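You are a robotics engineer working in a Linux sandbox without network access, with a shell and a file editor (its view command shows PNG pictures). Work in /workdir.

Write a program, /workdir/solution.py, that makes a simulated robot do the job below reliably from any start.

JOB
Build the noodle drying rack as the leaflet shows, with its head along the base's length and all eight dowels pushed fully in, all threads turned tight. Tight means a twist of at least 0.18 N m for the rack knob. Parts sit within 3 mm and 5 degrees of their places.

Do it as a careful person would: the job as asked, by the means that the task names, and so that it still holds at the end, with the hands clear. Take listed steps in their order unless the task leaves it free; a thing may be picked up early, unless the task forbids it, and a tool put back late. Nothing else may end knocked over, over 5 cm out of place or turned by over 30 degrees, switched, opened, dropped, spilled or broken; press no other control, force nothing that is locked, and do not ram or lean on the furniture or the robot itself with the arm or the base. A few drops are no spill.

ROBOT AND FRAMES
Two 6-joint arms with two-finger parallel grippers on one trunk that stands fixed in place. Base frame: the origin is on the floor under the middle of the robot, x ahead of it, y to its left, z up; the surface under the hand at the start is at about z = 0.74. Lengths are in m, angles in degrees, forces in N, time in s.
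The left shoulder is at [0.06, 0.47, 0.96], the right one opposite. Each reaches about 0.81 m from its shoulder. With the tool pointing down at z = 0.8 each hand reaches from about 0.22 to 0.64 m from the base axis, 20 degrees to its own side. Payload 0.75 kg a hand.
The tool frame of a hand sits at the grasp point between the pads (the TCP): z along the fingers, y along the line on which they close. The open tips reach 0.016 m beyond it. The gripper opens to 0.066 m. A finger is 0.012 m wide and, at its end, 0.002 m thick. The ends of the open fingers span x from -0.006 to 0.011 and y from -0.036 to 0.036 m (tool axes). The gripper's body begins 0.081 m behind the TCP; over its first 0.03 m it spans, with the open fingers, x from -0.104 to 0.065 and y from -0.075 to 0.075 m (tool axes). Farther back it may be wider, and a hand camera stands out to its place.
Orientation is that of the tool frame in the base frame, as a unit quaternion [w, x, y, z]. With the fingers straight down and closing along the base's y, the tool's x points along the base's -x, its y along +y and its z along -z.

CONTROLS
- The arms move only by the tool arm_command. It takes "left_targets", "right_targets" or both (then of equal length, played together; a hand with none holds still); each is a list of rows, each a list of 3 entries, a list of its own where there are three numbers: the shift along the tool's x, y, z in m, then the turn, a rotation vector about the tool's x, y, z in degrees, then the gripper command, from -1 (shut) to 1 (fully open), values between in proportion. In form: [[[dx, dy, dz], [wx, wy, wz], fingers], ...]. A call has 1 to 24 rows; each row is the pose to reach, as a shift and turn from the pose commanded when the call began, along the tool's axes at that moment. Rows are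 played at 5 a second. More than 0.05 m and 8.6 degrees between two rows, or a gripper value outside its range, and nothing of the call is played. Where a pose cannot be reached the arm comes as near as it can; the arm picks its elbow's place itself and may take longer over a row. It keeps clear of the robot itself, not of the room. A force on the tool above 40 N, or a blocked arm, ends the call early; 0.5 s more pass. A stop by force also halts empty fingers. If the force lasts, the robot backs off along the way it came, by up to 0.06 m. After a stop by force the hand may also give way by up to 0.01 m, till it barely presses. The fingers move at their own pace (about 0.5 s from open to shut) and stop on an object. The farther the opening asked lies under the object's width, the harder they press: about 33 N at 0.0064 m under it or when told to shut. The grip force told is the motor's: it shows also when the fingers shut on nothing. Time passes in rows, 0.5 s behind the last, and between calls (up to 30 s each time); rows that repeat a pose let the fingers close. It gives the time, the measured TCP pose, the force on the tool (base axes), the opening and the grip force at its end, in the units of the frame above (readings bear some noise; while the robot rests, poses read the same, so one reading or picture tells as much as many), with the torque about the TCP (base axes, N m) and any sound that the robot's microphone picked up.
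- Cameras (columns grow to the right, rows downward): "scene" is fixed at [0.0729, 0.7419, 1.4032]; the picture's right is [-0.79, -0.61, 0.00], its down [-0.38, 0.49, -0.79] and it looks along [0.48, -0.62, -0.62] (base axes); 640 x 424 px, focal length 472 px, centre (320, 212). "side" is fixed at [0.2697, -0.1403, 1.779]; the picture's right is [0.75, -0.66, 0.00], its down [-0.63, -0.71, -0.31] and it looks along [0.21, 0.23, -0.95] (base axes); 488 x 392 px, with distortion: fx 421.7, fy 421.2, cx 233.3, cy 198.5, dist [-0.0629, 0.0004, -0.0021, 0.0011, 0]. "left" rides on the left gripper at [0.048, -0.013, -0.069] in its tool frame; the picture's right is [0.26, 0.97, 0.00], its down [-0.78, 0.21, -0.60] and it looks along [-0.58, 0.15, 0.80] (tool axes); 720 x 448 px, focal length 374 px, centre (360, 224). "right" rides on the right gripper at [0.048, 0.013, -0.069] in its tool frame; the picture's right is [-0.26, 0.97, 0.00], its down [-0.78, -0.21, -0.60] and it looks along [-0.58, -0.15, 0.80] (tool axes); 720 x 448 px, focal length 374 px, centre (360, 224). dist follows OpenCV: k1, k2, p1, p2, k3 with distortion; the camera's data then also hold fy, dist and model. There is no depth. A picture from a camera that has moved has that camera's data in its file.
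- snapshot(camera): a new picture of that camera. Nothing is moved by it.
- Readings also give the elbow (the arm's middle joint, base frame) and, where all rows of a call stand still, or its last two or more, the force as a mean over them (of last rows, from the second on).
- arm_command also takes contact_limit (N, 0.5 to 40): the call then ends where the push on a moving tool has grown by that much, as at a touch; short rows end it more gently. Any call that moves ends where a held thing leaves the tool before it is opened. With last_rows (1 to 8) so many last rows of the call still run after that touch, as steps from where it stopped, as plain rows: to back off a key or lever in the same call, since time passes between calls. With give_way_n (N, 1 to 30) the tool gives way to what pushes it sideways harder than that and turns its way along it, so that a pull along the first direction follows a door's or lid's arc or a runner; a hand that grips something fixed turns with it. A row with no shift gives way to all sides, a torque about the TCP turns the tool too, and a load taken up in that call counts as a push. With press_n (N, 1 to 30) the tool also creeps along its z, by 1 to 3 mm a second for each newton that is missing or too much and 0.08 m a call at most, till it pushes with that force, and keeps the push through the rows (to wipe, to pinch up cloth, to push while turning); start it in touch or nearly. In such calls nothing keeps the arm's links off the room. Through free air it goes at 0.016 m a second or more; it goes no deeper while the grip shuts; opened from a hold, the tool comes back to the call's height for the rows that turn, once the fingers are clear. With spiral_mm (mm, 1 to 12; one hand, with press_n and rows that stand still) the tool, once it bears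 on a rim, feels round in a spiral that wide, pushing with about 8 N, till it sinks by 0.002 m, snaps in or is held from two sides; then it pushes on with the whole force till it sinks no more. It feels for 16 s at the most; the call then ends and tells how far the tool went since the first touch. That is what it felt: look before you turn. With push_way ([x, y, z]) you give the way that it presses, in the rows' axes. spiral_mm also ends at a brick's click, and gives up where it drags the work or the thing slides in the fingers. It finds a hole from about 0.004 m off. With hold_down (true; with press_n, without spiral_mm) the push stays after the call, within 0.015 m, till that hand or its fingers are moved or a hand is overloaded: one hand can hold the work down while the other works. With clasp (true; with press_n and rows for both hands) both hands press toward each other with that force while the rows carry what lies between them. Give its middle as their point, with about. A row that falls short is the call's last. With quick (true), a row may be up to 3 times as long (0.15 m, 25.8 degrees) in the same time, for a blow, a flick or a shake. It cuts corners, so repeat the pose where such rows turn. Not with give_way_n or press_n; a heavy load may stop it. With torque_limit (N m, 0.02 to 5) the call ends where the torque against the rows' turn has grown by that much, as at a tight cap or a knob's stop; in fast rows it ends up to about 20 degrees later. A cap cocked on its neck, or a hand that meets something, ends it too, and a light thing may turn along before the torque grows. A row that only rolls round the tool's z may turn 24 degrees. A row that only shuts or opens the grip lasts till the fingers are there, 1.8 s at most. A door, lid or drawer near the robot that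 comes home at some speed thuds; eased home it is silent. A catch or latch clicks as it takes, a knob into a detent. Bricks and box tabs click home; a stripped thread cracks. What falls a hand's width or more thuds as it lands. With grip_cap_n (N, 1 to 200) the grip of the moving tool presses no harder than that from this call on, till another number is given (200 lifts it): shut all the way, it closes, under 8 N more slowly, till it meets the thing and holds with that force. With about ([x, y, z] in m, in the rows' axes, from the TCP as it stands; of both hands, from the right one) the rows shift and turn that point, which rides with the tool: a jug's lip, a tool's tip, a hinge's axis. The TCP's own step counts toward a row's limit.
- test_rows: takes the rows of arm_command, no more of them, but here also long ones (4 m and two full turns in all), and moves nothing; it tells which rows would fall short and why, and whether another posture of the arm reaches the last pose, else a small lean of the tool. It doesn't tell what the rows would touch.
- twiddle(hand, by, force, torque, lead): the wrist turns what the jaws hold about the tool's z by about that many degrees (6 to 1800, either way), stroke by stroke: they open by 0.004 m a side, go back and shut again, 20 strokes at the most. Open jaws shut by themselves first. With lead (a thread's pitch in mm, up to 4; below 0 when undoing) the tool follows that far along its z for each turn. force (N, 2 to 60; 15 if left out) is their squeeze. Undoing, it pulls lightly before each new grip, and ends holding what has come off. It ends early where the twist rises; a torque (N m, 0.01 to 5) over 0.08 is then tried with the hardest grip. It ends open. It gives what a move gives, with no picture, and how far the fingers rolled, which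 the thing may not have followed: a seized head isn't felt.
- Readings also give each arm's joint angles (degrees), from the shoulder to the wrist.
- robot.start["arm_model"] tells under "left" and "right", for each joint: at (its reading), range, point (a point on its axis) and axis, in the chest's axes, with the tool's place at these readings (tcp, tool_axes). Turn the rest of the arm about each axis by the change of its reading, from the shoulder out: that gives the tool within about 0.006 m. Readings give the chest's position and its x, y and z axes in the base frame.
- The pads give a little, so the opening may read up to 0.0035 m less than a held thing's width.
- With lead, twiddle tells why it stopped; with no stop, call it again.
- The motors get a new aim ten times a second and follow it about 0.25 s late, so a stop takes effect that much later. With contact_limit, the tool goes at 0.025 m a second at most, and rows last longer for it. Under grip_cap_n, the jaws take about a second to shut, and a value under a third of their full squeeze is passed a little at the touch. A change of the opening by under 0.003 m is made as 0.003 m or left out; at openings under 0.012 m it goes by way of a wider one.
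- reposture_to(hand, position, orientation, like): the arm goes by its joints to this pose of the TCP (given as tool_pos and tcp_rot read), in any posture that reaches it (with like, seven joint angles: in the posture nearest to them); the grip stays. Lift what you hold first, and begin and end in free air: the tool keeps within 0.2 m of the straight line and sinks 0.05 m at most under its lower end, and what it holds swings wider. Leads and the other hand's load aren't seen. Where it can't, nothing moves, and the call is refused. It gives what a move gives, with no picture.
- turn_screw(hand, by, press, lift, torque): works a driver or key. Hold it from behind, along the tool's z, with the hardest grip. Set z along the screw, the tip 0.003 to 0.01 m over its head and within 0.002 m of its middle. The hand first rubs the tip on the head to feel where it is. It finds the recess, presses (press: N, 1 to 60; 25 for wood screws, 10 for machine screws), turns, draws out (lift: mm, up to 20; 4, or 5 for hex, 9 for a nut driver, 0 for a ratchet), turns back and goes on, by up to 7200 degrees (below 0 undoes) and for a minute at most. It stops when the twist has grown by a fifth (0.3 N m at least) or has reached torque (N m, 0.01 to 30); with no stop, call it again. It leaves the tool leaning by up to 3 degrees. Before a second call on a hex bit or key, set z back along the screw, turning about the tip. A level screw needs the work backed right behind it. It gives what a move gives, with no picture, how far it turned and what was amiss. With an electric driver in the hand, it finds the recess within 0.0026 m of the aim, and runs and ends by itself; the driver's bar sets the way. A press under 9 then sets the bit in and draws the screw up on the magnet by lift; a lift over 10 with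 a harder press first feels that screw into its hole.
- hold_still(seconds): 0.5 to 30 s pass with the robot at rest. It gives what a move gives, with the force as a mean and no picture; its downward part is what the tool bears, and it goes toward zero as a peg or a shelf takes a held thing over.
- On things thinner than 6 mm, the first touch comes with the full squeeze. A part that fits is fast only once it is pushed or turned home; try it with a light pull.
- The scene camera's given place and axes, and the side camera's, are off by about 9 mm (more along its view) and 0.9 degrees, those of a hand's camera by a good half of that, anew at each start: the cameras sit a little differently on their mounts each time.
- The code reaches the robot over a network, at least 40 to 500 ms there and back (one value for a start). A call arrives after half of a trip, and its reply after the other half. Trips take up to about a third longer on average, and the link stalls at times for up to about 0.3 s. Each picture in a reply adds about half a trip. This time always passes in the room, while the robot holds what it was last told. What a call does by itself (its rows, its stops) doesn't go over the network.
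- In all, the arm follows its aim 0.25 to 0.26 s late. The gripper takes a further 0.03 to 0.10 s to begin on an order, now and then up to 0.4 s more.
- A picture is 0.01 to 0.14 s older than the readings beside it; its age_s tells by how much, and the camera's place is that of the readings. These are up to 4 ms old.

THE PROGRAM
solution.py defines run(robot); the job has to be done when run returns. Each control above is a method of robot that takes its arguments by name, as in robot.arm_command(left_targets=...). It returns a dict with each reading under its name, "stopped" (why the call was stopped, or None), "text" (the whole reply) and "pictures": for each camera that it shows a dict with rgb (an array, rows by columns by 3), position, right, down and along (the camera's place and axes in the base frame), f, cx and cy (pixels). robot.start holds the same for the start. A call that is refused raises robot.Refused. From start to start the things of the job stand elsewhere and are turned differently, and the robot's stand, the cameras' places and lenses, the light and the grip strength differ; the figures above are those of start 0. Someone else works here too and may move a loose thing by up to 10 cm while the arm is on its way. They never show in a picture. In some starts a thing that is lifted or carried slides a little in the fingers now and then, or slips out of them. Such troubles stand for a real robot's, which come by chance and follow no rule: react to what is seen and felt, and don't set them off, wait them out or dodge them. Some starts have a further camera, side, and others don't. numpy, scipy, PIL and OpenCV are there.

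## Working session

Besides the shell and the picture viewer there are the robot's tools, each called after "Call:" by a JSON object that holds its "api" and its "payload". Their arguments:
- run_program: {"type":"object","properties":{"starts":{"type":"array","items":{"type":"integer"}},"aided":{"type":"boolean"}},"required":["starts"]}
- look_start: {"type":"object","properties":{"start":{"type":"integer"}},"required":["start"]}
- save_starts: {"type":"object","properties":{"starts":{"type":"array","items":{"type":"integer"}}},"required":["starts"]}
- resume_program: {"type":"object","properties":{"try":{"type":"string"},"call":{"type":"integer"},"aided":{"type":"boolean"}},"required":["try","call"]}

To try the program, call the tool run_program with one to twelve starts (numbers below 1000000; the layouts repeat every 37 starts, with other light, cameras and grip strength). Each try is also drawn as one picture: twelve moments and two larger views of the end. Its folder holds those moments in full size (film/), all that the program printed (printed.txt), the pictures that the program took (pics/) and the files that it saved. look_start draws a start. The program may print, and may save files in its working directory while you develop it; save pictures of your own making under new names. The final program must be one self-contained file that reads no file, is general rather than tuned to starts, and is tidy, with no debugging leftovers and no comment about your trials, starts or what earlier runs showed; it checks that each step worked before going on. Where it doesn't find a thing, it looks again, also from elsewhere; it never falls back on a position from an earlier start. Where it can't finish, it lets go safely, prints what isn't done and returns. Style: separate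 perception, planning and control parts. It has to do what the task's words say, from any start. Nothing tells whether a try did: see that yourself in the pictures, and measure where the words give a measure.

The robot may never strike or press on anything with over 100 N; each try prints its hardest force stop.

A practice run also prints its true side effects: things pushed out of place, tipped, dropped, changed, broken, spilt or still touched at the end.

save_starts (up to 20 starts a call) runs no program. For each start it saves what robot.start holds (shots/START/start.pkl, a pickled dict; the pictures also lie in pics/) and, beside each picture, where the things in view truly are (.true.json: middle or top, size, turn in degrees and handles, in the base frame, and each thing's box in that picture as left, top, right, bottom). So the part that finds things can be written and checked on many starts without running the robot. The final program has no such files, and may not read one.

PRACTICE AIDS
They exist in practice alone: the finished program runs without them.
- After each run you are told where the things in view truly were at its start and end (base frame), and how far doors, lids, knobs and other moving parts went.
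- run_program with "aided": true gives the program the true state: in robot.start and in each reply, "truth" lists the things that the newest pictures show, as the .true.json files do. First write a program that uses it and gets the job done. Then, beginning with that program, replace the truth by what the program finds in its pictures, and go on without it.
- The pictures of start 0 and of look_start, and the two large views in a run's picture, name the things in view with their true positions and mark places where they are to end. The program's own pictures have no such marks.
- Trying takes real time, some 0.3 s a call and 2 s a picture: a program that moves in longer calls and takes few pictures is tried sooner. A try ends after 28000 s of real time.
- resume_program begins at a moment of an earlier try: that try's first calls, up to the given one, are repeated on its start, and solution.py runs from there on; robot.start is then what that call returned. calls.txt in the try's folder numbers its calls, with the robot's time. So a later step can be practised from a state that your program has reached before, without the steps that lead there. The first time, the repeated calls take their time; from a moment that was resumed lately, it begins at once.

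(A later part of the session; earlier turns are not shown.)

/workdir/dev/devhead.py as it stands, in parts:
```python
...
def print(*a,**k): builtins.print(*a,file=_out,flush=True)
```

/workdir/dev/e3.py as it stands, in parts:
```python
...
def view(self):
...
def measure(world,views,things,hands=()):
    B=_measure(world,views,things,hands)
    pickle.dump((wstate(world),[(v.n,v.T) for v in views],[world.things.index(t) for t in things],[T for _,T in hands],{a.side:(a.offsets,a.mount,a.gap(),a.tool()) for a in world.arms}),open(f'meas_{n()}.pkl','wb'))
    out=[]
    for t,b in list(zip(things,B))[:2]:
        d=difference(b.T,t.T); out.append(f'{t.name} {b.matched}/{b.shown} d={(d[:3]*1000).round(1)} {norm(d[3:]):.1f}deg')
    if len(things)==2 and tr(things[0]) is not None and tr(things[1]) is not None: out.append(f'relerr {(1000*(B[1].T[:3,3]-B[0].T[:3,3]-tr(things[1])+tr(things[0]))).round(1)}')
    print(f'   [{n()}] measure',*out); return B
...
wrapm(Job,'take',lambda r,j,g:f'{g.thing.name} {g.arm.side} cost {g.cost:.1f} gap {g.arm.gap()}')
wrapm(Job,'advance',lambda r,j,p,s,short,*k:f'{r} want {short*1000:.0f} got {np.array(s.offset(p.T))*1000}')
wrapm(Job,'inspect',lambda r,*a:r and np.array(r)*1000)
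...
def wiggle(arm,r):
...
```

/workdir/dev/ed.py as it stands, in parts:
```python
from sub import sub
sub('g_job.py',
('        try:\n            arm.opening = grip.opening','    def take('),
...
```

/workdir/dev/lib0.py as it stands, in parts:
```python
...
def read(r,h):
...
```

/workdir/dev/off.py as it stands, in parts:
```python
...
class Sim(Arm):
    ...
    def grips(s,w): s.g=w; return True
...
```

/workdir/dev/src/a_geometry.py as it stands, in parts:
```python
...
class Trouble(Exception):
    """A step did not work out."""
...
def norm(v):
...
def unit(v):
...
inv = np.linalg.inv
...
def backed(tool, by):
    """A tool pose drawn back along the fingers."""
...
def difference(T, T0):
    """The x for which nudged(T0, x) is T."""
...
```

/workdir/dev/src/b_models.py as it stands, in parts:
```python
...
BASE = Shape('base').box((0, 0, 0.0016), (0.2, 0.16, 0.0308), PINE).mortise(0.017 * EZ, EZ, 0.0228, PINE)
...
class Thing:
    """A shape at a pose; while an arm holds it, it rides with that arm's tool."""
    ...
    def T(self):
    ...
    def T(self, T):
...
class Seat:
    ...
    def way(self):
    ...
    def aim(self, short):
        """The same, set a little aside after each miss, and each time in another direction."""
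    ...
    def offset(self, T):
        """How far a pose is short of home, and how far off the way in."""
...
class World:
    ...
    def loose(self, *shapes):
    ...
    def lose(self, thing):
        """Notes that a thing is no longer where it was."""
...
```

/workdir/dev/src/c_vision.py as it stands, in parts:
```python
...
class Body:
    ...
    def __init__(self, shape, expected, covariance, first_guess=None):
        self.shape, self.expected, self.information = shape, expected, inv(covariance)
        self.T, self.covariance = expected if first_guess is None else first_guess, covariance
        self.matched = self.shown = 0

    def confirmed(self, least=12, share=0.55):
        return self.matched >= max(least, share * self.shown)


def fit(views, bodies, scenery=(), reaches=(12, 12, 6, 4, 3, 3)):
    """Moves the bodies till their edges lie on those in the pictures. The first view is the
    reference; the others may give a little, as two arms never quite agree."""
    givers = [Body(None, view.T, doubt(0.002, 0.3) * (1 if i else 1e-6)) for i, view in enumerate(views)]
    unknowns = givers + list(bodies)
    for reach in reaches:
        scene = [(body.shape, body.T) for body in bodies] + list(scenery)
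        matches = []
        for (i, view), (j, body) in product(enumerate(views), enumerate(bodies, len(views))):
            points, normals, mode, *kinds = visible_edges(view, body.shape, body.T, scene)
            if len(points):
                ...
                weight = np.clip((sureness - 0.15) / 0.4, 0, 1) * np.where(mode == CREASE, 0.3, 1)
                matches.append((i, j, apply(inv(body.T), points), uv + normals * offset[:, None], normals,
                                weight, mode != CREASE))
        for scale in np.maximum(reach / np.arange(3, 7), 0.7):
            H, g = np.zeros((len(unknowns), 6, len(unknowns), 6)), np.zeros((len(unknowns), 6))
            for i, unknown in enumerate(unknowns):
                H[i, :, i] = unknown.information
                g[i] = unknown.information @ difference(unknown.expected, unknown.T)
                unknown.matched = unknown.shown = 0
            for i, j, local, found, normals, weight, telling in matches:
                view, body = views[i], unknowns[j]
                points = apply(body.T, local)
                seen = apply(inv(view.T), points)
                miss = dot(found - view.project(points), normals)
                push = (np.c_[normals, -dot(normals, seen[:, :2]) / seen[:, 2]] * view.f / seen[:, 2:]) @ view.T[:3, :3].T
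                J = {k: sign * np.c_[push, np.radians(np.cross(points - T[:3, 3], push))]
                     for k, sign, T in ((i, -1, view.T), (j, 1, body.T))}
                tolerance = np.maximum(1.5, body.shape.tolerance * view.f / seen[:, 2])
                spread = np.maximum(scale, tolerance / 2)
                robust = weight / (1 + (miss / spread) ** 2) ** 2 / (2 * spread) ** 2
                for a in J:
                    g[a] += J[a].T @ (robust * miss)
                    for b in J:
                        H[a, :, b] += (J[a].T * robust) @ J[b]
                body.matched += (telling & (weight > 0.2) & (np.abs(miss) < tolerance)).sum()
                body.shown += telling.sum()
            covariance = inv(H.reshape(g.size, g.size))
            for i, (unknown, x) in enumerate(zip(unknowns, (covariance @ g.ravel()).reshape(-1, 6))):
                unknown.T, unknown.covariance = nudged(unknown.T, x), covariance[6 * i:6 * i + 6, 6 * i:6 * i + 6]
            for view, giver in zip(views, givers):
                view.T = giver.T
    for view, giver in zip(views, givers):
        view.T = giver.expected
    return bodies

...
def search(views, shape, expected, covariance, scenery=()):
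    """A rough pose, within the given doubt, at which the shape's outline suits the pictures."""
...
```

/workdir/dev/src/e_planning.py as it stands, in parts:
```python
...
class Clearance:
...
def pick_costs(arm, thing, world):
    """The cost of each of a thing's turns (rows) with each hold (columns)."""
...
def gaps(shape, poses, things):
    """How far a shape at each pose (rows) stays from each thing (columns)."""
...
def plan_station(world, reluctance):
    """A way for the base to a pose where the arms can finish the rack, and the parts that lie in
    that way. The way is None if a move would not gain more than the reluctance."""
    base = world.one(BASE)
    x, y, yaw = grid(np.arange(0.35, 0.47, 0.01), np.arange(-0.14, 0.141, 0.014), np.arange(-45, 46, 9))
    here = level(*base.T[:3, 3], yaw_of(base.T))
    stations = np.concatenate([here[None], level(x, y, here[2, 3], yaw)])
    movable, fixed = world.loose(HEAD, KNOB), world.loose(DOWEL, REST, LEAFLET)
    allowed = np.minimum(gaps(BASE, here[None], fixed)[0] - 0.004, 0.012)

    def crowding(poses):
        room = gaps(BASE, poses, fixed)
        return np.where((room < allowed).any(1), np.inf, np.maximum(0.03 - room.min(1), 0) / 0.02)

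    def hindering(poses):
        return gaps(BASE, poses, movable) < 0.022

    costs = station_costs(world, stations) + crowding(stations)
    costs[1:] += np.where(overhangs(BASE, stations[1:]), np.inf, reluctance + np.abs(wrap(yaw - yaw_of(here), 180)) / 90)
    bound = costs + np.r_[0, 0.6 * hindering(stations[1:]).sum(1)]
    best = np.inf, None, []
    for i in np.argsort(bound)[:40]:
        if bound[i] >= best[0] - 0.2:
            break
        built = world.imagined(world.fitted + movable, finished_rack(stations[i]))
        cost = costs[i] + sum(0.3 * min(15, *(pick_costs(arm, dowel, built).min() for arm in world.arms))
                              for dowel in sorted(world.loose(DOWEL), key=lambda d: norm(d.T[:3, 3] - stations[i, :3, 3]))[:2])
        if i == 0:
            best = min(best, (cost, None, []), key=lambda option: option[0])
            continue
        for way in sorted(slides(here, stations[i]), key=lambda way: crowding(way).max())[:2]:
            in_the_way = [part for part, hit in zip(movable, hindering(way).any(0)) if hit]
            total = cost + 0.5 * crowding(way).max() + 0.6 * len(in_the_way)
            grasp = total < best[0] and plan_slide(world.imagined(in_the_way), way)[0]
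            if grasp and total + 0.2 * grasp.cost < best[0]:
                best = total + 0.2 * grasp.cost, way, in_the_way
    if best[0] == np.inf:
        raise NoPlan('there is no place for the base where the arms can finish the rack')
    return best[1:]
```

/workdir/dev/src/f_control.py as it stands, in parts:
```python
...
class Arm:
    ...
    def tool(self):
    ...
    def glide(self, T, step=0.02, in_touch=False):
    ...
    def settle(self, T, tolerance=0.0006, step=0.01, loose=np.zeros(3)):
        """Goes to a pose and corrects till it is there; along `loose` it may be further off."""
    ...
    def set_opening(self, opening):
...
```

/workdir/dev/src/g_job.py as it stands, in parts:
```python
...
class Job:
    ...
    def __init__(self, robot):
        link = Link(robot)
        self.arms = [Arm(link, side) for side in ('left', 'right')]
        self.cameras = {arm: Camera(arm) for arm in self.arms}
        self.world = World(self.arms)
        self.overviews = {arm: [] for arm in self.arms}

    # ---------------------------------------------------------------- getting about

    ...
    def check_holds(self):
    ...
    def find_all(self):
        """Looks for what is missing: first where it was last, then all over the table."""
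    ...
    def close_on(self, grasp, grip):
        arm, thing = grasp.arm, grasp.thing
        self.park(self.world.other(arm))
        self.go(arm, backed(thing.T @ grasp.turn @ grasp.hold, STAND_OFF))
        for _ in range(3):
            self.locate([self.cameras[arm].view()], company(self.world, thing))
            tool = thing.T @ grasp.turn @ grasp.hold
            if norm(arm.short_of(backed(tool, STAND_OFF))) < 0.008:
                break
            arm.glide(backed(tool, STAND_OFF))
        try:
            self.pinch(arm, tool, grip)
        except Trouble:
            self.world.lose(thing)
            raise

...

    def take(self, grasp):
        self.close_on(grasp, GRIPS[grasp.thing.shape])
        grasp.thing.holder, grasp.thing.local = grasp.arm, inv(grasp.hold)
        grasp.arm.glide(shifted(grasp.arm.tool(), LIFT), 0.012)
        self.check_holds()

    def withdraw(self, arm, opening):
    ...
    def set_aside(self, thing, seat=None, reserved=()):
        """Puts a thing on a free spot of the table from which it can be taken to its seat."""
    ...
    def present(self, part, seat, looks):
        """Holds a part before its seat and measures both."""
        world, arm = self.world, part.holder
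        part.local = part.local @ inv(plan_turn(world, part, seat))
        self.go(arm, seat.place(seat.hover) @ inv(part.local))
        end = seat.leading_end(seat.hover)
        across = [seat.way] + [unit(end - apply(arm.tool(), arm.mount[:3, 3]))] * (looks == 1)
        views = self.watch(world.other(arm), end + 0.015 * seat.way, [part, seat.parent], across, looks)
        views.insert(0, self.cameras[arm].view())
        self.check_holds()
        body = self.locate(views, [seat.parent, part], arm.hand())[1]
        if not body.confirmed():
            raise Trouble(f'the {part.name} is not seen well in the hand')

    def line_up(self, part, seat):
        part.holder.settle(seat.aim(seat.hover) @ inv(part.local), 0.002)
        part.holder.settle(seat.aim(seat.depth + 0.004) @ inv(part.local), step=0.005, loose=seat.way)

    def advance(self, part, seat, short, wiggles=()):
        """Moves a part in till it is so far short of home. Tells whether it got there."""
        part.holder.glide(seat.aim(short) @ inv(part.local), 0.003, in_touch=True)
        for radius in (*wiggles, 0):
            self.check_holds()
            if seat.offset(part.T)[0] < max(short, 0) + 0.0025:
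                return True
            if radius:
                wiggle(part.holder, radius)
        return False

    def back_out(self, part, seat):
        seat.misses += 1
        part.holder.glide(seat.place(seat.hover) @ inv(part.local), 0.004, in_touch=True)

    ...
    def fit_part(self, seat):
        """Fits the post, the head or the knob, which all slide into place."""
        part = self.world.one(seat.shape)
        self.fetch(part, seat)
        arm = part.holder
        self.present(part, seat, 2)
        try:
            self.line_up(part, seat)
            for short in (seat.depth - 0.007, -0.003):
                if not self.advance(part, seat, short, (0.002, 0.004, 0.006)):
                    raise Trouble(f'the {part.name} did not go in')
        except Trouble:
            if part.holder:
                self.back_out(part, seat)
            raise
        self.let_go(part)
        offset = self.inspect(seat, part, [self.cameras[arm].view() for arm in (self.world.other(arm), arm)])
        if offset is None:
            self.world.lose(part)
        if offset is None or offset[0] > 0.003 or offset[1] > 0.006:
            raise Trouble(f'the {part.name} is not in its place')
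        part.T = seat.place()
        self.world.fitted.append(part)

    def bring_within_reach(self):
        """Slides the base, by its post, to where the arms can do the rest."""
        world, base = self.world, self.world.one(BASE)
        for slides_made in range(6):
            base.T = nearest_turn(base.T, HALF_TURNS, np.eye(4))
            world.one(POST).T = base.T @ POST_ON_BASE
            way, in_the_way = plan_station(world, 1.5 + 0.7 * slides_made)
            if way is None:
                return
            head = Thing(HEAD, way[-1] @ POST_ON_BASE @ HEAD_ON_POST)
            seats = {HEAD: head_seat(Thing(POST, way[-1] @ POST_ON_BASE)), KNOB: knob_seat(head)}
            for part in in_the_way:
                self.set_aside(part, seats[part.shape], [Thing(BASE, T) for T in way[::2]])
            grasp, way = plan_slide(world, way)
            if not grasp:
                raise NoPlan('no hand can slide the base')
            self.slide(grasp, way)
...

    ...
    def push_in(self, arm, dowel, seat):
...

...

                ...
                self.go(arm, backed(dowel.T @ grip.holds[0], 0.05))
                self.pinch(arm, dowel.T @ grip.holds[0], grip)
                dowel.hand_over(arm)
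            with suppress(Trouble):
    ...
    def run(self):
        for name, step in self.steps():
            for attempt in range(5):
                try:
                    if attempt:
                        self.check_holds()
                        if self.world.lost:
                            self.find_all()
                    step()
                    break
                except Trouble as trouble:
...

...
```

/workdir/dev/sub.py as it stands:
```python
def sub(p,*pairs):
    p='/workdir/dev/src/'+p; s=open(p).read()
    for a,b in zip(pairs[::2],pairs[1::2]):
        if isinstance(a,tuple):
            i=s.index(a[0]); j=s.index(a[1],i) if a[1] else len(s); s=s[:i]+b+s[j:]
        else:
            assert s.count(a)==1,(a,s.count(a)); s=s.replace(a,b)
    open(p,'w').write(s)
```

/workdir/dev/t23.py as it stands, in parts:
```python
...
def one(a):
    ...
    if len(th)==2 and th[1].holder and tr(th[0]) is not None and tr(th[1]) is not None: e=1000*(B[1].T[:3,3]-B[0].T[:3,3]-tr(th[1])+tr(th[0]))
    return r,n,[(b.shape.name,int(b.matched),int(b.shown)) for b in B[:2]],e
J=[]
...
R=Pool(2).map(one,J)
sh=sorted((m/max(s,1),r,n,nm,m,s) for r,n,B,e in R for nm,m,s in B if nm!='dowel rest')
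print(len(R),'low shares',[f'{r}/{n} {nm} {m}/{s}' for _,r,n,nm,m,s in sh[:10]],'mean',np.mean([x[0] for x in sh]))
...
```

View /workdir/v/m.jpg

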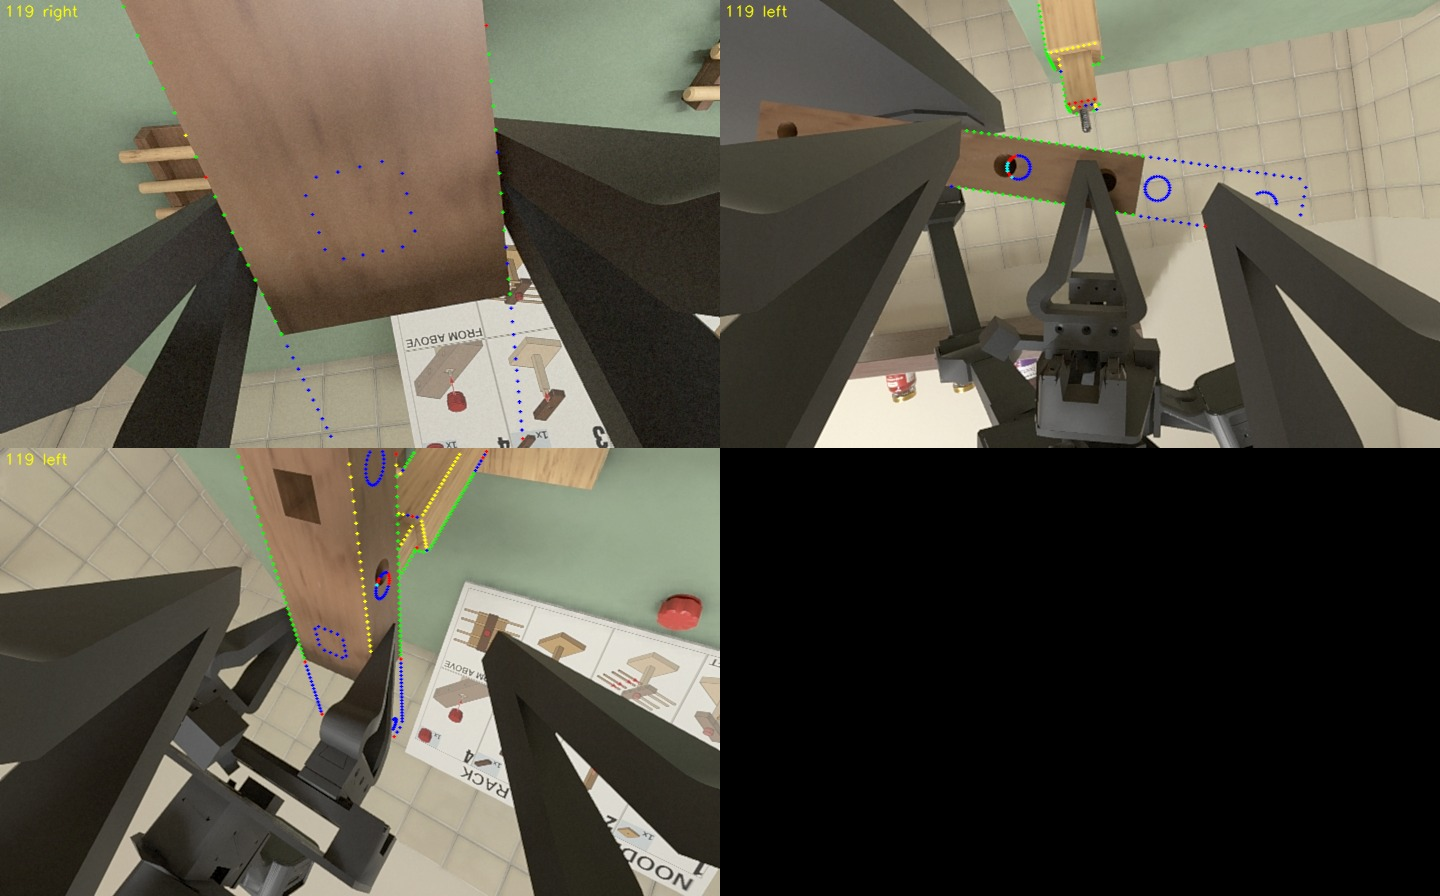

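```bash
cd /workdir/runs; python - <<'E'
import re,glob,numpy as np
for d in sorted(glob.glob('032_*')):
    L=open(d+'/out.txt').read().split('\n')
    for i,l in enumerate(L):
        if 'present' in l:
            m=re.search(r'deg (\w+) (\d+)/(\d+) d=\[(.*?)\] ([\d.]+)deg',L[i-1]); v=np.array(m[4].split(),float)
            if np.linalg.norm(v)>4.5 or float(m[5])>3: print(d,L[i-1].strip()[:170])
for d in sorted(glob.glob('032_*')):
    L=open(d+'/out.txt').read().split('\n')
    for i,l in enumerate(L):
        if 'missed' in l: print(d); print('\n'.join(x[:190] for x in L[i-5:i+7]))
E
```

```text
032_start1 [146] measure post 102/111 d=[ 1.3 -1.   1.2] 0.2deg head 429/449 d=[-0.8 -0.6 -5.4] 0.5deg relerr [0.6 0.9 0.1]
032_start1 [334] measure head 95/102 d=[-0.4 -0.2  0.2] 0.3deg dowel 62/74 d=[ 0.1 -1.5 -0.6] 3.7deg relerr [-0.9  1.8  0.2]
032_start11 [174] measure post 111/114 d=[0.3 0.  1.6] 0.6deg head 415/431 d=[-1.2 -0.4 -4.9] 0.2deg relerr [-0.  -0.7 -0.5]
032_start14 [594] measure head 105/138 d=[-0.5 -1.7  0.2] 0.6deg dowel 94/102 d=[ 0.6  4.1 -3. ] 0.2deg relerr [1.1 0.1 0.3]
032_start6 [126] measure post 73/80 d=[ 0.  -0.2  1.6] 0.5deg head 433/459 d=[-0.9 -0.1 -9.1] 0.3deg relerr [-0.3  0.   0.2]
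032_start1
   [374] measure head 121/125 d=[-0.8  0.  -0. ] 0.1deg dowel 83/93 d=[-0.1 -1.3 -0.3] 0.2deg relerr [-1.2  2.   0.1]
   [370-374] present [44.39  1.45]
   [376] measure head 115/137 d=[ 1.3 -2.  -1. ] 0.4deg
   [389-390] advance False want 18 got [21.11  2.02]
   [395] press 24.5 | 3:-0.1 6:0.1 9:0.2 12:0.3 12:-0.1 | drift [1.1 1.3 0.5]
dowel 4 into the left side: the dowel missed its hole
   [401] measure head 92/108 d=[ 1.3 -1.6 -0.4] 0.7deg dowel 72/84 d=[ 0.8 -2.5 -0.1] 0.1deg relerr [-1.5  0.3  0.9]
   [397-401] present [45.32  1.48]
   [403] measure head 101/123 d=[ 0.4 -0.6 -0.9] 0.4deg
   [408-409] advance True want 18 got [18.89  0.53]
   [420] press 19.3 | 3:4.5 3:8.7 3:13.3 3:16.6 3:19.6 3:19.9 6:20.2 9:20.3 12:20.4 15:20.0 15:18.8 | drift [2.9 2.8 3.3]
   [426] measure head 47/49 d=[-0.7  1.2 -0. ] 0.4deg
032_start10
   [537] measure head 113/124 d=[-1.2 -1.5  1.5] 0.1deg dowel 109/120 d=[ 0.9  2.7 -2.1] 0.5deg relerr [0.3 0.4 0.3]
   [532-537] present [40.27  3.83]
   [539] measure head 72/89 d=[ 0.4 -0.2 -1.2] 0.5deg
   [557-558] advance False want 18 got [21.18  2.48]
   [563] press 23.4 | 3:0.1 6:0.4 9:0.5 12:0.6 12:0.4 | drift [1.4 4.3 0.2]
dowel 4 into the right side: the dowel missed its hole
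   [569] measure head 100/117 d=[-0.   0.4 -0.1] 0.6deg dowel 98/112 d=[0.1 0.5 0. ] 0.1deg relerr [0.2 0.2 0.2]
   [565-569] present [45.48  0.4 ]
   [571] measure head 76/89 d=[ 0.3 -0.8 -1. ] 0.5deg
   [582-583] advance True want 18 got [19.81  2.05]
   [593] press 21.1 | 3:5.6 3:11.3 3:18.0 3:21.1 3:21.4 6:21.7 9:21.8 12:21.9 15:21.9 15:21.2 | drift [1.8 6.5 3.1]
   [599] measure head 85/113 d=[-0.9  1.3 -3.5] 0.3deg
032_start11
   [315] measure head 129/129 d=[-0.5  0.4 -0.3] 0.3deg dowel 48/53 d=[ 0.7 -0.6 -0.6] 0.2deg relerr [0.6 1.  0.7]
   [311-315] present [43.22  4.21]
   [317] measure head 153/174 d=[ 0.6 -1.2 -0.9] 0.1deg
   [325-326] advance True want 18 got [18.53  3.06]
   [331] press 21.2 | 3:-0.0 6:0.1 9:0.1 12:0.2 12:0.1 | drift [1.  0.5 0.7]
dowel 2 into the left side: the dowel missed its hole
   [337] measure head 127/128 d=[ 0.1 -0.4  0.2] 1.0deg dowel 52/57 d=[ 0.3 -0.3 -0.3] 0.3deg relerr [1.  0.9 0. ]
   [333-337] present [43.49  3.08]
   [339] measure head 153/172 d=[ 0.6 -0.8 -1.1] 0.1deg
   [348-349] advance True want 18 got [18.13  1.09]
   [361] press 18.0 | 3:3.7 3:7.2 3:10.8 3:14.7 3:17.7 3:19.8 3:20.5 6:20.7 9:20.8 12:20.8 15:20.9 15:20.8 | drift [1.9 1.2 2.7]
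   [367] measure head 35/37 d=[-0.1  0.7  0. ] 0.7deg
032_start11
   [378] measure head 141/143 d=[ 0.2 -0.2 -0.2] 0.3deg dowel 65/71 d=[ 1.1 -1.3 -1.2] 0.2deg relerr [-0.4  0.3  0.2]
   [374-378] present [43.48  4.99]
   [380] measure head 145/167 d=[ 0.3 -1.1 -0.7] 0.2deg
   [387-388] advance True want 18 got [18.17  4.52]
   [393] press 20.9 | 3:-0.0 6:-0.1 9:0.0 12:0.2 12:0.4 | drift [2.8 0.8 0.7]
dowel 3 into the left side: the dowel missed its hole
   [399] measure head 124/126 d=[ 0.1 -0.1 -0.4] 0.7deg dowel 68/75 d=[ 0.1 -0.1 -0.3] 2.3deg relerr [ 0.6  0.6 -0. ]
   [395-399] present [46.11  1.62]
   [401] measure head 144/167 d=[ 0.3 -1.1 -0.6] 0.3deg
   [412-413] advance True want 18 got [18.3   0.65]
   [424] press 19.1 | 3:6.2 3:10.9 3:15.3 3:17.5 3:19.4 3:20.8 6:21.2 9:21.2 12:21.5 15:21.4 15:21.1 | drift [1.1 1.3 5. ]
   [430] measure head 62/68 d=[-0.1  0.1 -0.1] 0.8deg
032_start4
   [351] measure head 85/89 d=[-0.2  0.9 -0.4] 0.2deg dowel 86/92 d=[-0.6 -2.7 -1.4] 0.1deg relerr [1.1 2.  0.4]
   [346-351] present [42.55  4.64]
   [353] measure head 112/123 d=[-0.5 -1.7 -0.2] 0.6deg
   [359-360] advance False want 18 got [22.94  2.34]
   [365] press 22.5 | 3:-0.3 6:0.0 9:0.3 12:0.5 12:-0.6 | drift [2.8 1.  0.5]
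dowel 4 into the left side: the dowel missed its hole
   [371] measure head 87/89 d=[-0.3 -0.9 -0. ] 0.4deg dowel 88/93 d=[-0.5 -2.4 -0.3] 0.6deg relerr [ 0.4 -0.4  0.1]
   [367-371] present [44.61  4.68]
   [373] measure head 114/120 d=[ 0.  -1.1 -0.4] 0.4deg
   [385-386] advance True want 18 got [17.72  1.25]
   [395] press 17.3 | 3:6.8 3:16.2 3:18.7 3:18.8 6:19.1 9:19.5 12:19.5 15:19.3 15:18.0 | drift [3.3 3.1 1.7]
   [401] measure head 71/72 d=[-0.2  0.2  0.2] 0.1deg
```

```bash
cd /workdir/dev; export OMP_NUM_THREADS=1 OPENBLAS_NUM_THREADS=1
python - <<'E'
from sub import sub
sub('c_vision.py',
"""        self.matched = self.shown = 0

    def confirmed(self, least=12, share=0.55):
        return self.matched >= max(least, share * self.shown)
""","""        self.matched = self.shown = 0
        self.crosswise = []

    def confirmed(self, least=12, share=0.55):
        \"\"\"Enough of the edges that should show were found, also of those across the thing's length.\"\"\"
        return self.matched >= max(least, share * self.shown) and sum(self.crosswise) >= 0.35 * len(self.crosswise) - 2
""",
"                unknown.matched = unknown.shown = 0\n","                unknown.matched, unknown.shown, unknown.crosswise = 0, 0, []\n",
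"""                body.matched += (telling & (weight > 0.2) & (np.abs(miss) < tolerance)).sum()
                body.shown += telling.sum()
""","""                matched = telling & (weight > 0.2) & (np.abs(miss) < tolerance)
                body.matched, body.shown = body.matched + matched.sum(), body.shown + telling.sum()
                body.crosswise += list(matched[telling & (np.abs(unit(push) @ body.T[:3, 0]) > 0.1)])
""")
s=open('t23.py').read()
s=s.replace("int(b.shown)) for","int(b.shown),int(sum(b.crosswise)),len(b.crosswise),b.confirmed()) for").replace("for nm,m,s in B if","for nm,m,s,*_ in B if")
s+="""
print('low cross',[f'{r}/{n} {nm} {m}/{s} x {a}/{b} {ok}' for _,r,n,nm,m,s,a,b,ok in sorted(((a+2)/(b+1e-9),r,n,nm,m,s,a,b,ok) for r,n,B,e in R for nm,m,s,a,b,ok in B if nm!='dowel rest')[:22]])
"""
open('t23.py','w').write(s)
E
time python t23.py 32:1 32:4 32:5 32:6 32:7 32:8 32:9 32:10 32:11 32:12 32:13 32:14
```

```text
486 low shares ['32:14/147 head 3/100', '32:9/119 head 131/382', '32:7/67 base 91/243', '32:9/126 head 165/350', '32:9/133 head 168/342', '32:9/140 head 173/351', '32:12/204 post 8/16', '32:9/147 head 168/335', '32:10/165 head 39/64', '32:10/108 post 26/42'] mean 0.9041346989487855
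post 13 mean [ 0.035 -0.06   0.56 ] rms [0.594 0.661 1.722] max [1.011 1.551 5.047]
head 10 mean [-0.061 -0.192  0.039] rms [0.413 0.674 0.277] max [0.617 1.099 0.596]
knob 10 mean [-0.146  0.019  0.276] rms [0.807 0.563 0.45 ] max [1.53  1.273 1.065]
dowel 85 mean [-0.188  0.077  0.412] rms [1.072 1.275 0.789] max [2.725 4.478 2.143]
low cross ['32:9/119 head 131/382 x 6/138 False', '32:13/104 post 96/140 x 2/19 False', '32:10/108 post 26/42 x 0/9 False', '32:14/147 head 3/100 x 3/20 False', '32:4/308 dowel 76/96 x 2/14 False', '32:7/67 post 158/210 x 5/22 False', '32:9/126 head 165/350 x 51/163 False', '32:14/104 post 179/209 x 5/21 False', '32:9/140 head 173/351 x 55/166 False', '32:9/147 head 168/335 x 52/153 False', '32:9/133 head 168/342 x 54/157 False', '32:12/117 post 103/160 x 8/28 True', '32:11/469 dowel 53/65 x 1/8 True', '32:14/513 head 63/88 x 7/23 True', '32:4/493 head 102/130 x 12/33 True', '32:14/555 head 61/93 x 16/39 True', '32:12/65 post 242/268 x 7/18 True', '32:4/532 head 92/125 x 12/28 True', '32:14/468 head 83/124 x 32/67 True', '32:6/305 dowel 45/65 x 5/13 True', '32:5/406 head 79/115 x 33/63 True', '32:8/469 head 70/95 x 20/38 True']
real	1m43.070s
user	3m14.771s
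sys	0m4.272s
```

```bash
cd /workdir/dev; export OMP_NUM_THREADS=1 OPENBLAS_NUM_THREADS=1
python - <<'E'
from sub import sub
sub('c_vision.py',('        """Enough of the edges that should show','\n\ndef fit(views'),'''        return self.matched >= max(least, share * self.shown)

    def unmoved(self):
        """It lies where it was expected, also by the edges across its length."""
        return (self.confirmed(0) and sum(self.crosswise) >= 0.35 * len(self.crosswise) - 1
                and norm(difference(self.T, self.expected)[:3]) < 0.007)
''')
sub('g_job.py',
"        self.overviews = {arm: [] for arm in self.arms}\n","        self.overviews = {arm: [] for arm in self.arms}\n        self.doubted = []\n",
('        try:\n            self.pinch(arm, tool, grip)','    def take(self'),'''        try:
            self.pinch(arm, tool, grip, thing)
        except Trouble:
            self.world.lose(thing)
            raise

    def pinch(self, arm, tool, grip, thing):
        """Moves the opened fingers in, to a tool pose, and shuts them on a thing."""
        try:
            arm.opening = grip.opening
            arm.settle(backed(tool, 0.03), 0.0012, loose=tool[:3, 2])
            self.check_unmoved(arm, thing)
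            arm.settle(tool, 0.001, 0.006)
            self.check_unmoved(arm, thing)
            arm.set_opening(0)
            if not arm.grips(grip.width):
                raise Trouble(f'the fingers did not close on the {thing.name}')
        except Trouble:
            self.withdraw(arm, grip.opening)
            raise

    def check_unmoved(self, arm, thing):
        """A loose thing may be moved while the hand comes. These views are poor, so they raise
        a doubt about each thing only once."""
        if thing in self.world.loose(thing.shape) and thing not in self.doubted:
            if not measure(self.world, [self.cameras[arm].view()], [thing])[0].unmoved():
                self.doubted.append(thing)
                raise Trouble(f'the {thing.name} seems to have been moved')

''',
"                self.pinch(arm, dowel.T @ grip.holds[0], grip)\n","                self.doubted.append(dowel)\n                self.pinch(arm, dowel.T @ grip.holds[0], grip, dowel)\n",
"""        if not body.confirmed():
            raise Trouble(f'the {part.name} is not seen well in the hand')
""","""        if not body.confirmed():
            if part in self.doubted:
                self.set_aside(part, seat)
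                world.lose(part)
            self.doubted.append(part)
            raise Trouble(f'the {part.name} is not seen well in the hand')
""",
('    def advance(self','    def back_out'),'''    def advance(self, part, seat, short, wiggles=()):
        """Moves a part in till it is so far short of home, and wiggles it where it catches."""
        part.holder.glide(seat.aim(short) @ inv(part.local), 0.003, in_touch=True)
        for radius in wiggles:
            self.check_holds()
            if seat.offset(part.T)[0] > max(short, 0) + 0.0025:
                wiggle(part.holder, radius)
        self.check_holds()

''',
"""        self.present(part, seat, 2)
""","""        self.present(part, seat, 2)
        slack = max(0.003, seat.depth / 4)
""",
"""            for short in (seat.depth - 0.007, -0.003):
                if not self.advance(part, seat, short, (0.002, 0.004, 0.006)):
""","""            for short, enough in ((seat.depth - 0.007, seat.depth - 0.004), (-0.003, slack)):
                self.advance(part, seat, short, (0.002, 0.004, 0.006))
                if seat.offset(part.T)[0] > enough:
""",
"offset[0] > 0.003 or offset[1] > 0.006:","offset[0] > slack or offset[1] > 0.007:",
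"""            for part in in_the_way:
                self.set_aside(part, seats[part.shape], [Thing(BASE, T) for T in way[::2]])
""","""            for part in in_the_way:
                with suppress(NoPlan):
                    self.set_aside(part, seats[part.shape], [Thing(BASE, T) for T in way[::2]])
""",
"""            for attempt in range(5):
                try:
                    if attempt:
                        self.check_holds()
                        if self.world.lost:
                            self.find_all()
                    step()
""","""            for _ in range(7):
                with suppress(Trouble):
                    self.check_holds()
                try:
                    if self.world.lost:
                        self.find_all()
                    step()
""")
sub('e_planning.py',"""    def hindering(poses):
        return gaps(BASE, poses, movable) < 0.022

""","""    def hindering(poses):
        return gaps(BASE, poses, movable) < margins

""",
"""    allowed = np.minimum(gaps(BASE, here[None], fixed)[0] - 0.004, 0.012)
""","""    allowed = np.minimum(gaps(BASE, here[None], fixed)[0] - 0.004, 0.012)
    reached = np.array([min(pick_costs(arm, part, world).min() for arm in world.arms) < np.inf for part in movable])
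    margins, tolls = np.where(reached, 0.022, 0.0), np.where(reached, 0.6, 3.0)
""",
"0.6 * hindering(stations[1:]).sum(1)]","hindering(stations[1:]) @ tolls]",
"""            in_the_way = [part for part, hit in zip(movable, hindering(way).any(0)) if hit]
            total = cost + 0.5 * crowding(way).max() + 0.6 * len(in_the_way)
""","""            hits = hindering(way[1:]).any(0)
            in_the_way = [part for part, hit in zip(movable, hits) if hit]
            total = cost + 0.5 * crowding(way).max() + hits @ tolls
""")
s=open('e3.py').read()
s=s.replace("""f'{r} want {short*1000:.0f}""","""f'want {short*1000:.0f}""").replace("""{b.matched}/{b.shown} d=""","""{b.matched}/{b.shown}x{sum(b.crosswise)}/{len(b.crosswise)} d=""")
open('e3.py','w').write(s)
E
cat off.py
```

```text
# offline run of the planner: perfect arms, true places
exec(open("/workdir/dev/dl.py").read())
import traceback
class Sim(Arm):
    def anchor(s): s.aim=s.q
    def motors(s): return s.q
    def gap(s): return s.g
    def aim_for(s,q,*a): return q
    def grips(s,w): s.g=w; return True
    def send(s,aims,**o):
        N[0]+=1; N[1]+=len(s.spaced(aims)); s.q=s.aim=aims[-1]
        if s.opening: s.g=s.opening
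def offline(s):
    global Arm,measure,stand_out,press_between,twist_tight,N
    st=start(s); R=FakeRobot(st); Arm=Sim; J=Job(R); W=J.world; N=[0,0]; log=[]
    for a in J.arms: a.q=np.array(st[a.side+'_joint angles'])[Kinematics.USED]; a.g=FULL_GAP; a.anchor(); J.cameras[a].view=lambda:0
    W.things=LAY[s]=[Thing(SH[n],T) for n,T in LAYOUTS[s]]
    W.fitted.append(W.one(BASE))
    def measure(world,views,things,hands=()):
        B=[Body(t.shape,t.T,np.eye(6)) for t in things]
        for b in B: b.matched=b.shown=50
        return B
    press_between=lambda a,b,way,travel,most:a.glide(shifted(a.tool(),way*travel)); stand_out=lambda *a:0
    twist_tight=lambda *a:0
    J.survey=J.park_all
    sa,sl,tk=J.set_aside,J.slide,J.take
    J.set_aside=lambda t,*a:(log.append('aside:'+t.name),sa(t,*a))
    J.slide=lambda g,w:(log.append(f'slide{g.arm.side[0]}({w[-1,0,3]:.2f},{w[-1,1,3]:.2f},{wrap(yaw_of(w[-1]),180):.0f};{wrap(yaw_of(w[-1])-yaw_of(w[0])):.0f})'),sl(g,w))
    J.take=lambda g:(log.append(f'{g.thing.name[0]}{g.arm.side[0].upper()}{g.cost:.0f}'),tk(g))
    t0=time.time()
    try:
        for name,step in J.steps(): step()
    except Trouble as e:
        log.append(f'FAIL {name}: {e}')
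        if len(sys.argv)==2:
            tb=sys.exc_info()[2]; ex=[]
            while tb:
                f=tb.tb_frame; print(f.f_code.co_name,tb.tb_lineno,end=' > '); tb=tb.tb_next
                if f.f_code.co_name=='plan_route': L=f.f_locals; ex=[(L['arm'],L['goal'])]; print(L['start'],L['goal'],L['ends'])
            plot(W,ex)
    print(s,*log,N,f'{time.time()-t0:.0f}s',flush=True)
    return J
SH={x.name:x for x in World.COUNTS}; LAY={}
LAYOUTS=pickle.load(open('/workdir/dev/layouts.pkl','rb'))
if __name__=='__main__':
    for s in (map(int,sys.argv[1:]) if sys.argv[1:] else range(37)): offline(s)
```

```bash
cd /workdir/runs; ls -d 0[01]* 020* | tr '\n' ' '; grep -il "pull" */out.txt */printed.txt */solution.py 2>/dev/null | head -20; for s in 5 6 8 10 12 13 14; do echo $s; grep press 032_start$s/out.txt | cut -c10-150 | head -4; done
```

```text
003_start0 004_start0 005_start0 006_start0 007_start0 008_start0 009_start0 010_start0 011_start0 012_start0 013_start0 014_start0 015_start0 016_start0 017_start0 018_start0 019_start0 020_start0 5
press 17.7 | 3:2.7 3:4.5 3:7.1 3:10.0 3:11.5 6:15.1 6:18.4 6:18.4 9:18.7 12:19.0 15:19.1 15:18.9 | drift [2.4 1.3 2.3]
press 19.1 | 3:2.8 3:5.8 3:8.9 3:11.6 3:14.5 3:17.2 3:17.9 6:21.0 6:20.8 9:20.7 12:20.7 15:21.0 15:20.7 | drift [1.3 1.3 2.3]
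press 19.8 | 3:4.5 3:8.1 3:11.9 3:13.5 3:15.5 3:16.7 6:21.2 6:21.3 9:21.5 12:21.9 15:21.8 15:20.9 | drift [1.5 2.4 3.3]
press 20.6 | 3:5.4 3:9.9 3:13.2 3:16.4 3:18.4 3:19.2 6:21.5 6:21.6 9:21.8 12:21.9 15:22.1 15:21.6 | drift [3.  2.  4.5]
6
press 18.3 | 3:3.5 3:7.7 3:11.6 3:14.9 3:19.0 3:20.7 3:20.8 6:21.0 9:21.1 12:20.7 15:21.0 15:20.6 | drift [1.8 1.2 1.3]
press 17.0 | 3:3.7 3:8.0 3:13.2 3:17.8 3:18.9 6:19.0 9:19.0 12:19.0 15:19.6 18:20.3 21:24.6 21:28.8 21:29.1 | drift [4.4 3.2 1.4]
press 20.1 | 3:4.1 3:9.7 3:15.7 3:20.7 3:20.8 6:20.9 9:20.9 12:21.1 15:21.5 15:20.4 | drift [3.3 2.9 2. ]
press 18.2 | 3:5.2 3:14.3 3:20.9 3:20.9 6:21.3 9:21.5 12:21.4 15:21.4 15:20.2 | drift [2.2 2.7 1.9]
8
press 17.8 | 3:1.9 3:4.6 3:7.5 3:11.6 3:15.4 3:16.5 6:16.7 9:16.8 12:16.7 15:16.9 15:16.4 | drift [2.  1.8 2.2]
press 20.8 | 3:2.3 3:5.3 3:10.1 3:14.4 3:18.7 3:20.6 3:20.8 6:20.9 9:21.1 12:21.1 15:21.1 15:21.0 | drift [3.4 2.3 1.4]
press 17.6 | 3:5.3 3:11.2 3:16.9 3:17.1 6:17.2 9:17.2 12:16.9 15:16.8 15:16.9 | drift [3.2 3.4 2.7]
press 21.1 | 3:6.4 3:15.9 3:21.2 3:21.2 6:21.1 9:21.2 12:21.1 15:21.4 15:21.3 | drift [3.4 4.1 2.7]
10
press 18.8 | 3:3.1 3:6.6 3:9.2 3:12.9 3:16.5 3:18.0 3:18.1 6:18.2 9:17.8 12:17.9 15:18.5 18:20.4 18:21.2 21:25.7 21:29.9 21:29.9 | drift [2.6
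press 16.9 | 3:1.2 6:6.7 6:9.4 6:13.1 6:16.4 6:16.3 9:16.6 12:16.8 15:16.8 15:16.3 | drift [4.3 3.4 1.6]
press 17.6 | 3:4.4 3:10.8 3:16.6 3:16.8 6:16.9 9:16.9 12:17.1 15:17.2 15:16.3 | drift [3.5 2.3 1.3]
press 21.4 | 3:5.9 3:13.8 3:21.0 3:21.1 6:21.1 9:21.2 12:21.2 15:21.6 15:20.9 | drift [3.9 4.1 2.9]
12
press 17.3 | 3:0.6 6:5.1 6:9.9 6:14.4 6:18.9 6:18.9 9:19.0 12:19.2 15:19.8 18:23.2 18:24.7 21:28.2 21:28.9 | drift [2.1 2.3 2.1]
press 20.1 | 3:2.1 3:4.3 3:7.3 3:10.5 3:14.0 3:18.3 3:19.7 6:19.6 9:19.8 12:19.8 15:19.5 15:19.4 | drift [1.3 3.1 2.1]
press 15.3 | 3:4.4 3:10.7 3:14.2 3:14.4 6:14.3 9:14.3 12:14.2 15:14.5 15:14.7 | drift [2.6 2.8 2.3]
press 17.7 | 3:4.0 3:9.4 3:17.0 3:18.4 6:18.5 9:18.2 12:18.4 15:18.3 15:18.2 | drift [2.6 3.6 3.4]
13
press 18.8 | 3:2.5 3:5.8 3:9.4 3:12.9 3:16.7 3:18.6 3:18.6 6:18.7 9:19.5 12:19.8 15:20.0 15:19.0 | drift [3.2 1.7 2.3]
press 19.4 | 3:2.2 3:4.6 3:7.8 3:9.8 3:11.5 3:12.6 6:15.8 6:19.3 6:19.8 9:19.5 12:19.5 15:19.5 15:19.4 | drift [1.3 1.3 2.4]
press 20.9 | 3:4.9 3:9.2 3:14.7 3:17.7 3:16.8 6:20.3 6:20.3 9:20.6 12:20.7 15:21.1 15:20.4 | drift [2.4 2.8 3.3]
press 18.8 | 3:4.5 3:9.8 3:14.4 3:16.3 3:16.6 6:16.7 9:16.5 12:16.8 15:16.8 15:16.2 | drift [3.4 3.7 3.8]
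14
press 20.6 | 3:1.3 6:7.0 6:13.3 6:20.2 6:21.2 9:21.4 12:22.0 15:23.6 15:24.8 18:30.1 18:31.6 | drift [2.3 2.4 3.5]
press 18.9 | 3:3.3 3:5.3 3:8.6 3:12.5 3:15.7 3:18.9 3:19.0 6:19.1 9:19.1 12:19.9 15:22.6 15:25.9 15:28.6 15:27.8 | drift [1.6 3.  2.7]
press 17.6 | 3:4.3 3:9.5 3:15.2 3:15.5 6:15.4 9:16.0 12:16.1 15:20.8 15:25.2 15:31.5 15:33.4 | drift [1.6 3.7 2.8]
press 18.5 | 3:1.9 3:4.9 3:8.8 3:12.7 3:18.1 3:18.7 6:18.5 9:18.7 12:19.4 15:22.0 15:25.2 15:29.6 15:30.9 | drift [2.5 2.9 2.7]
```

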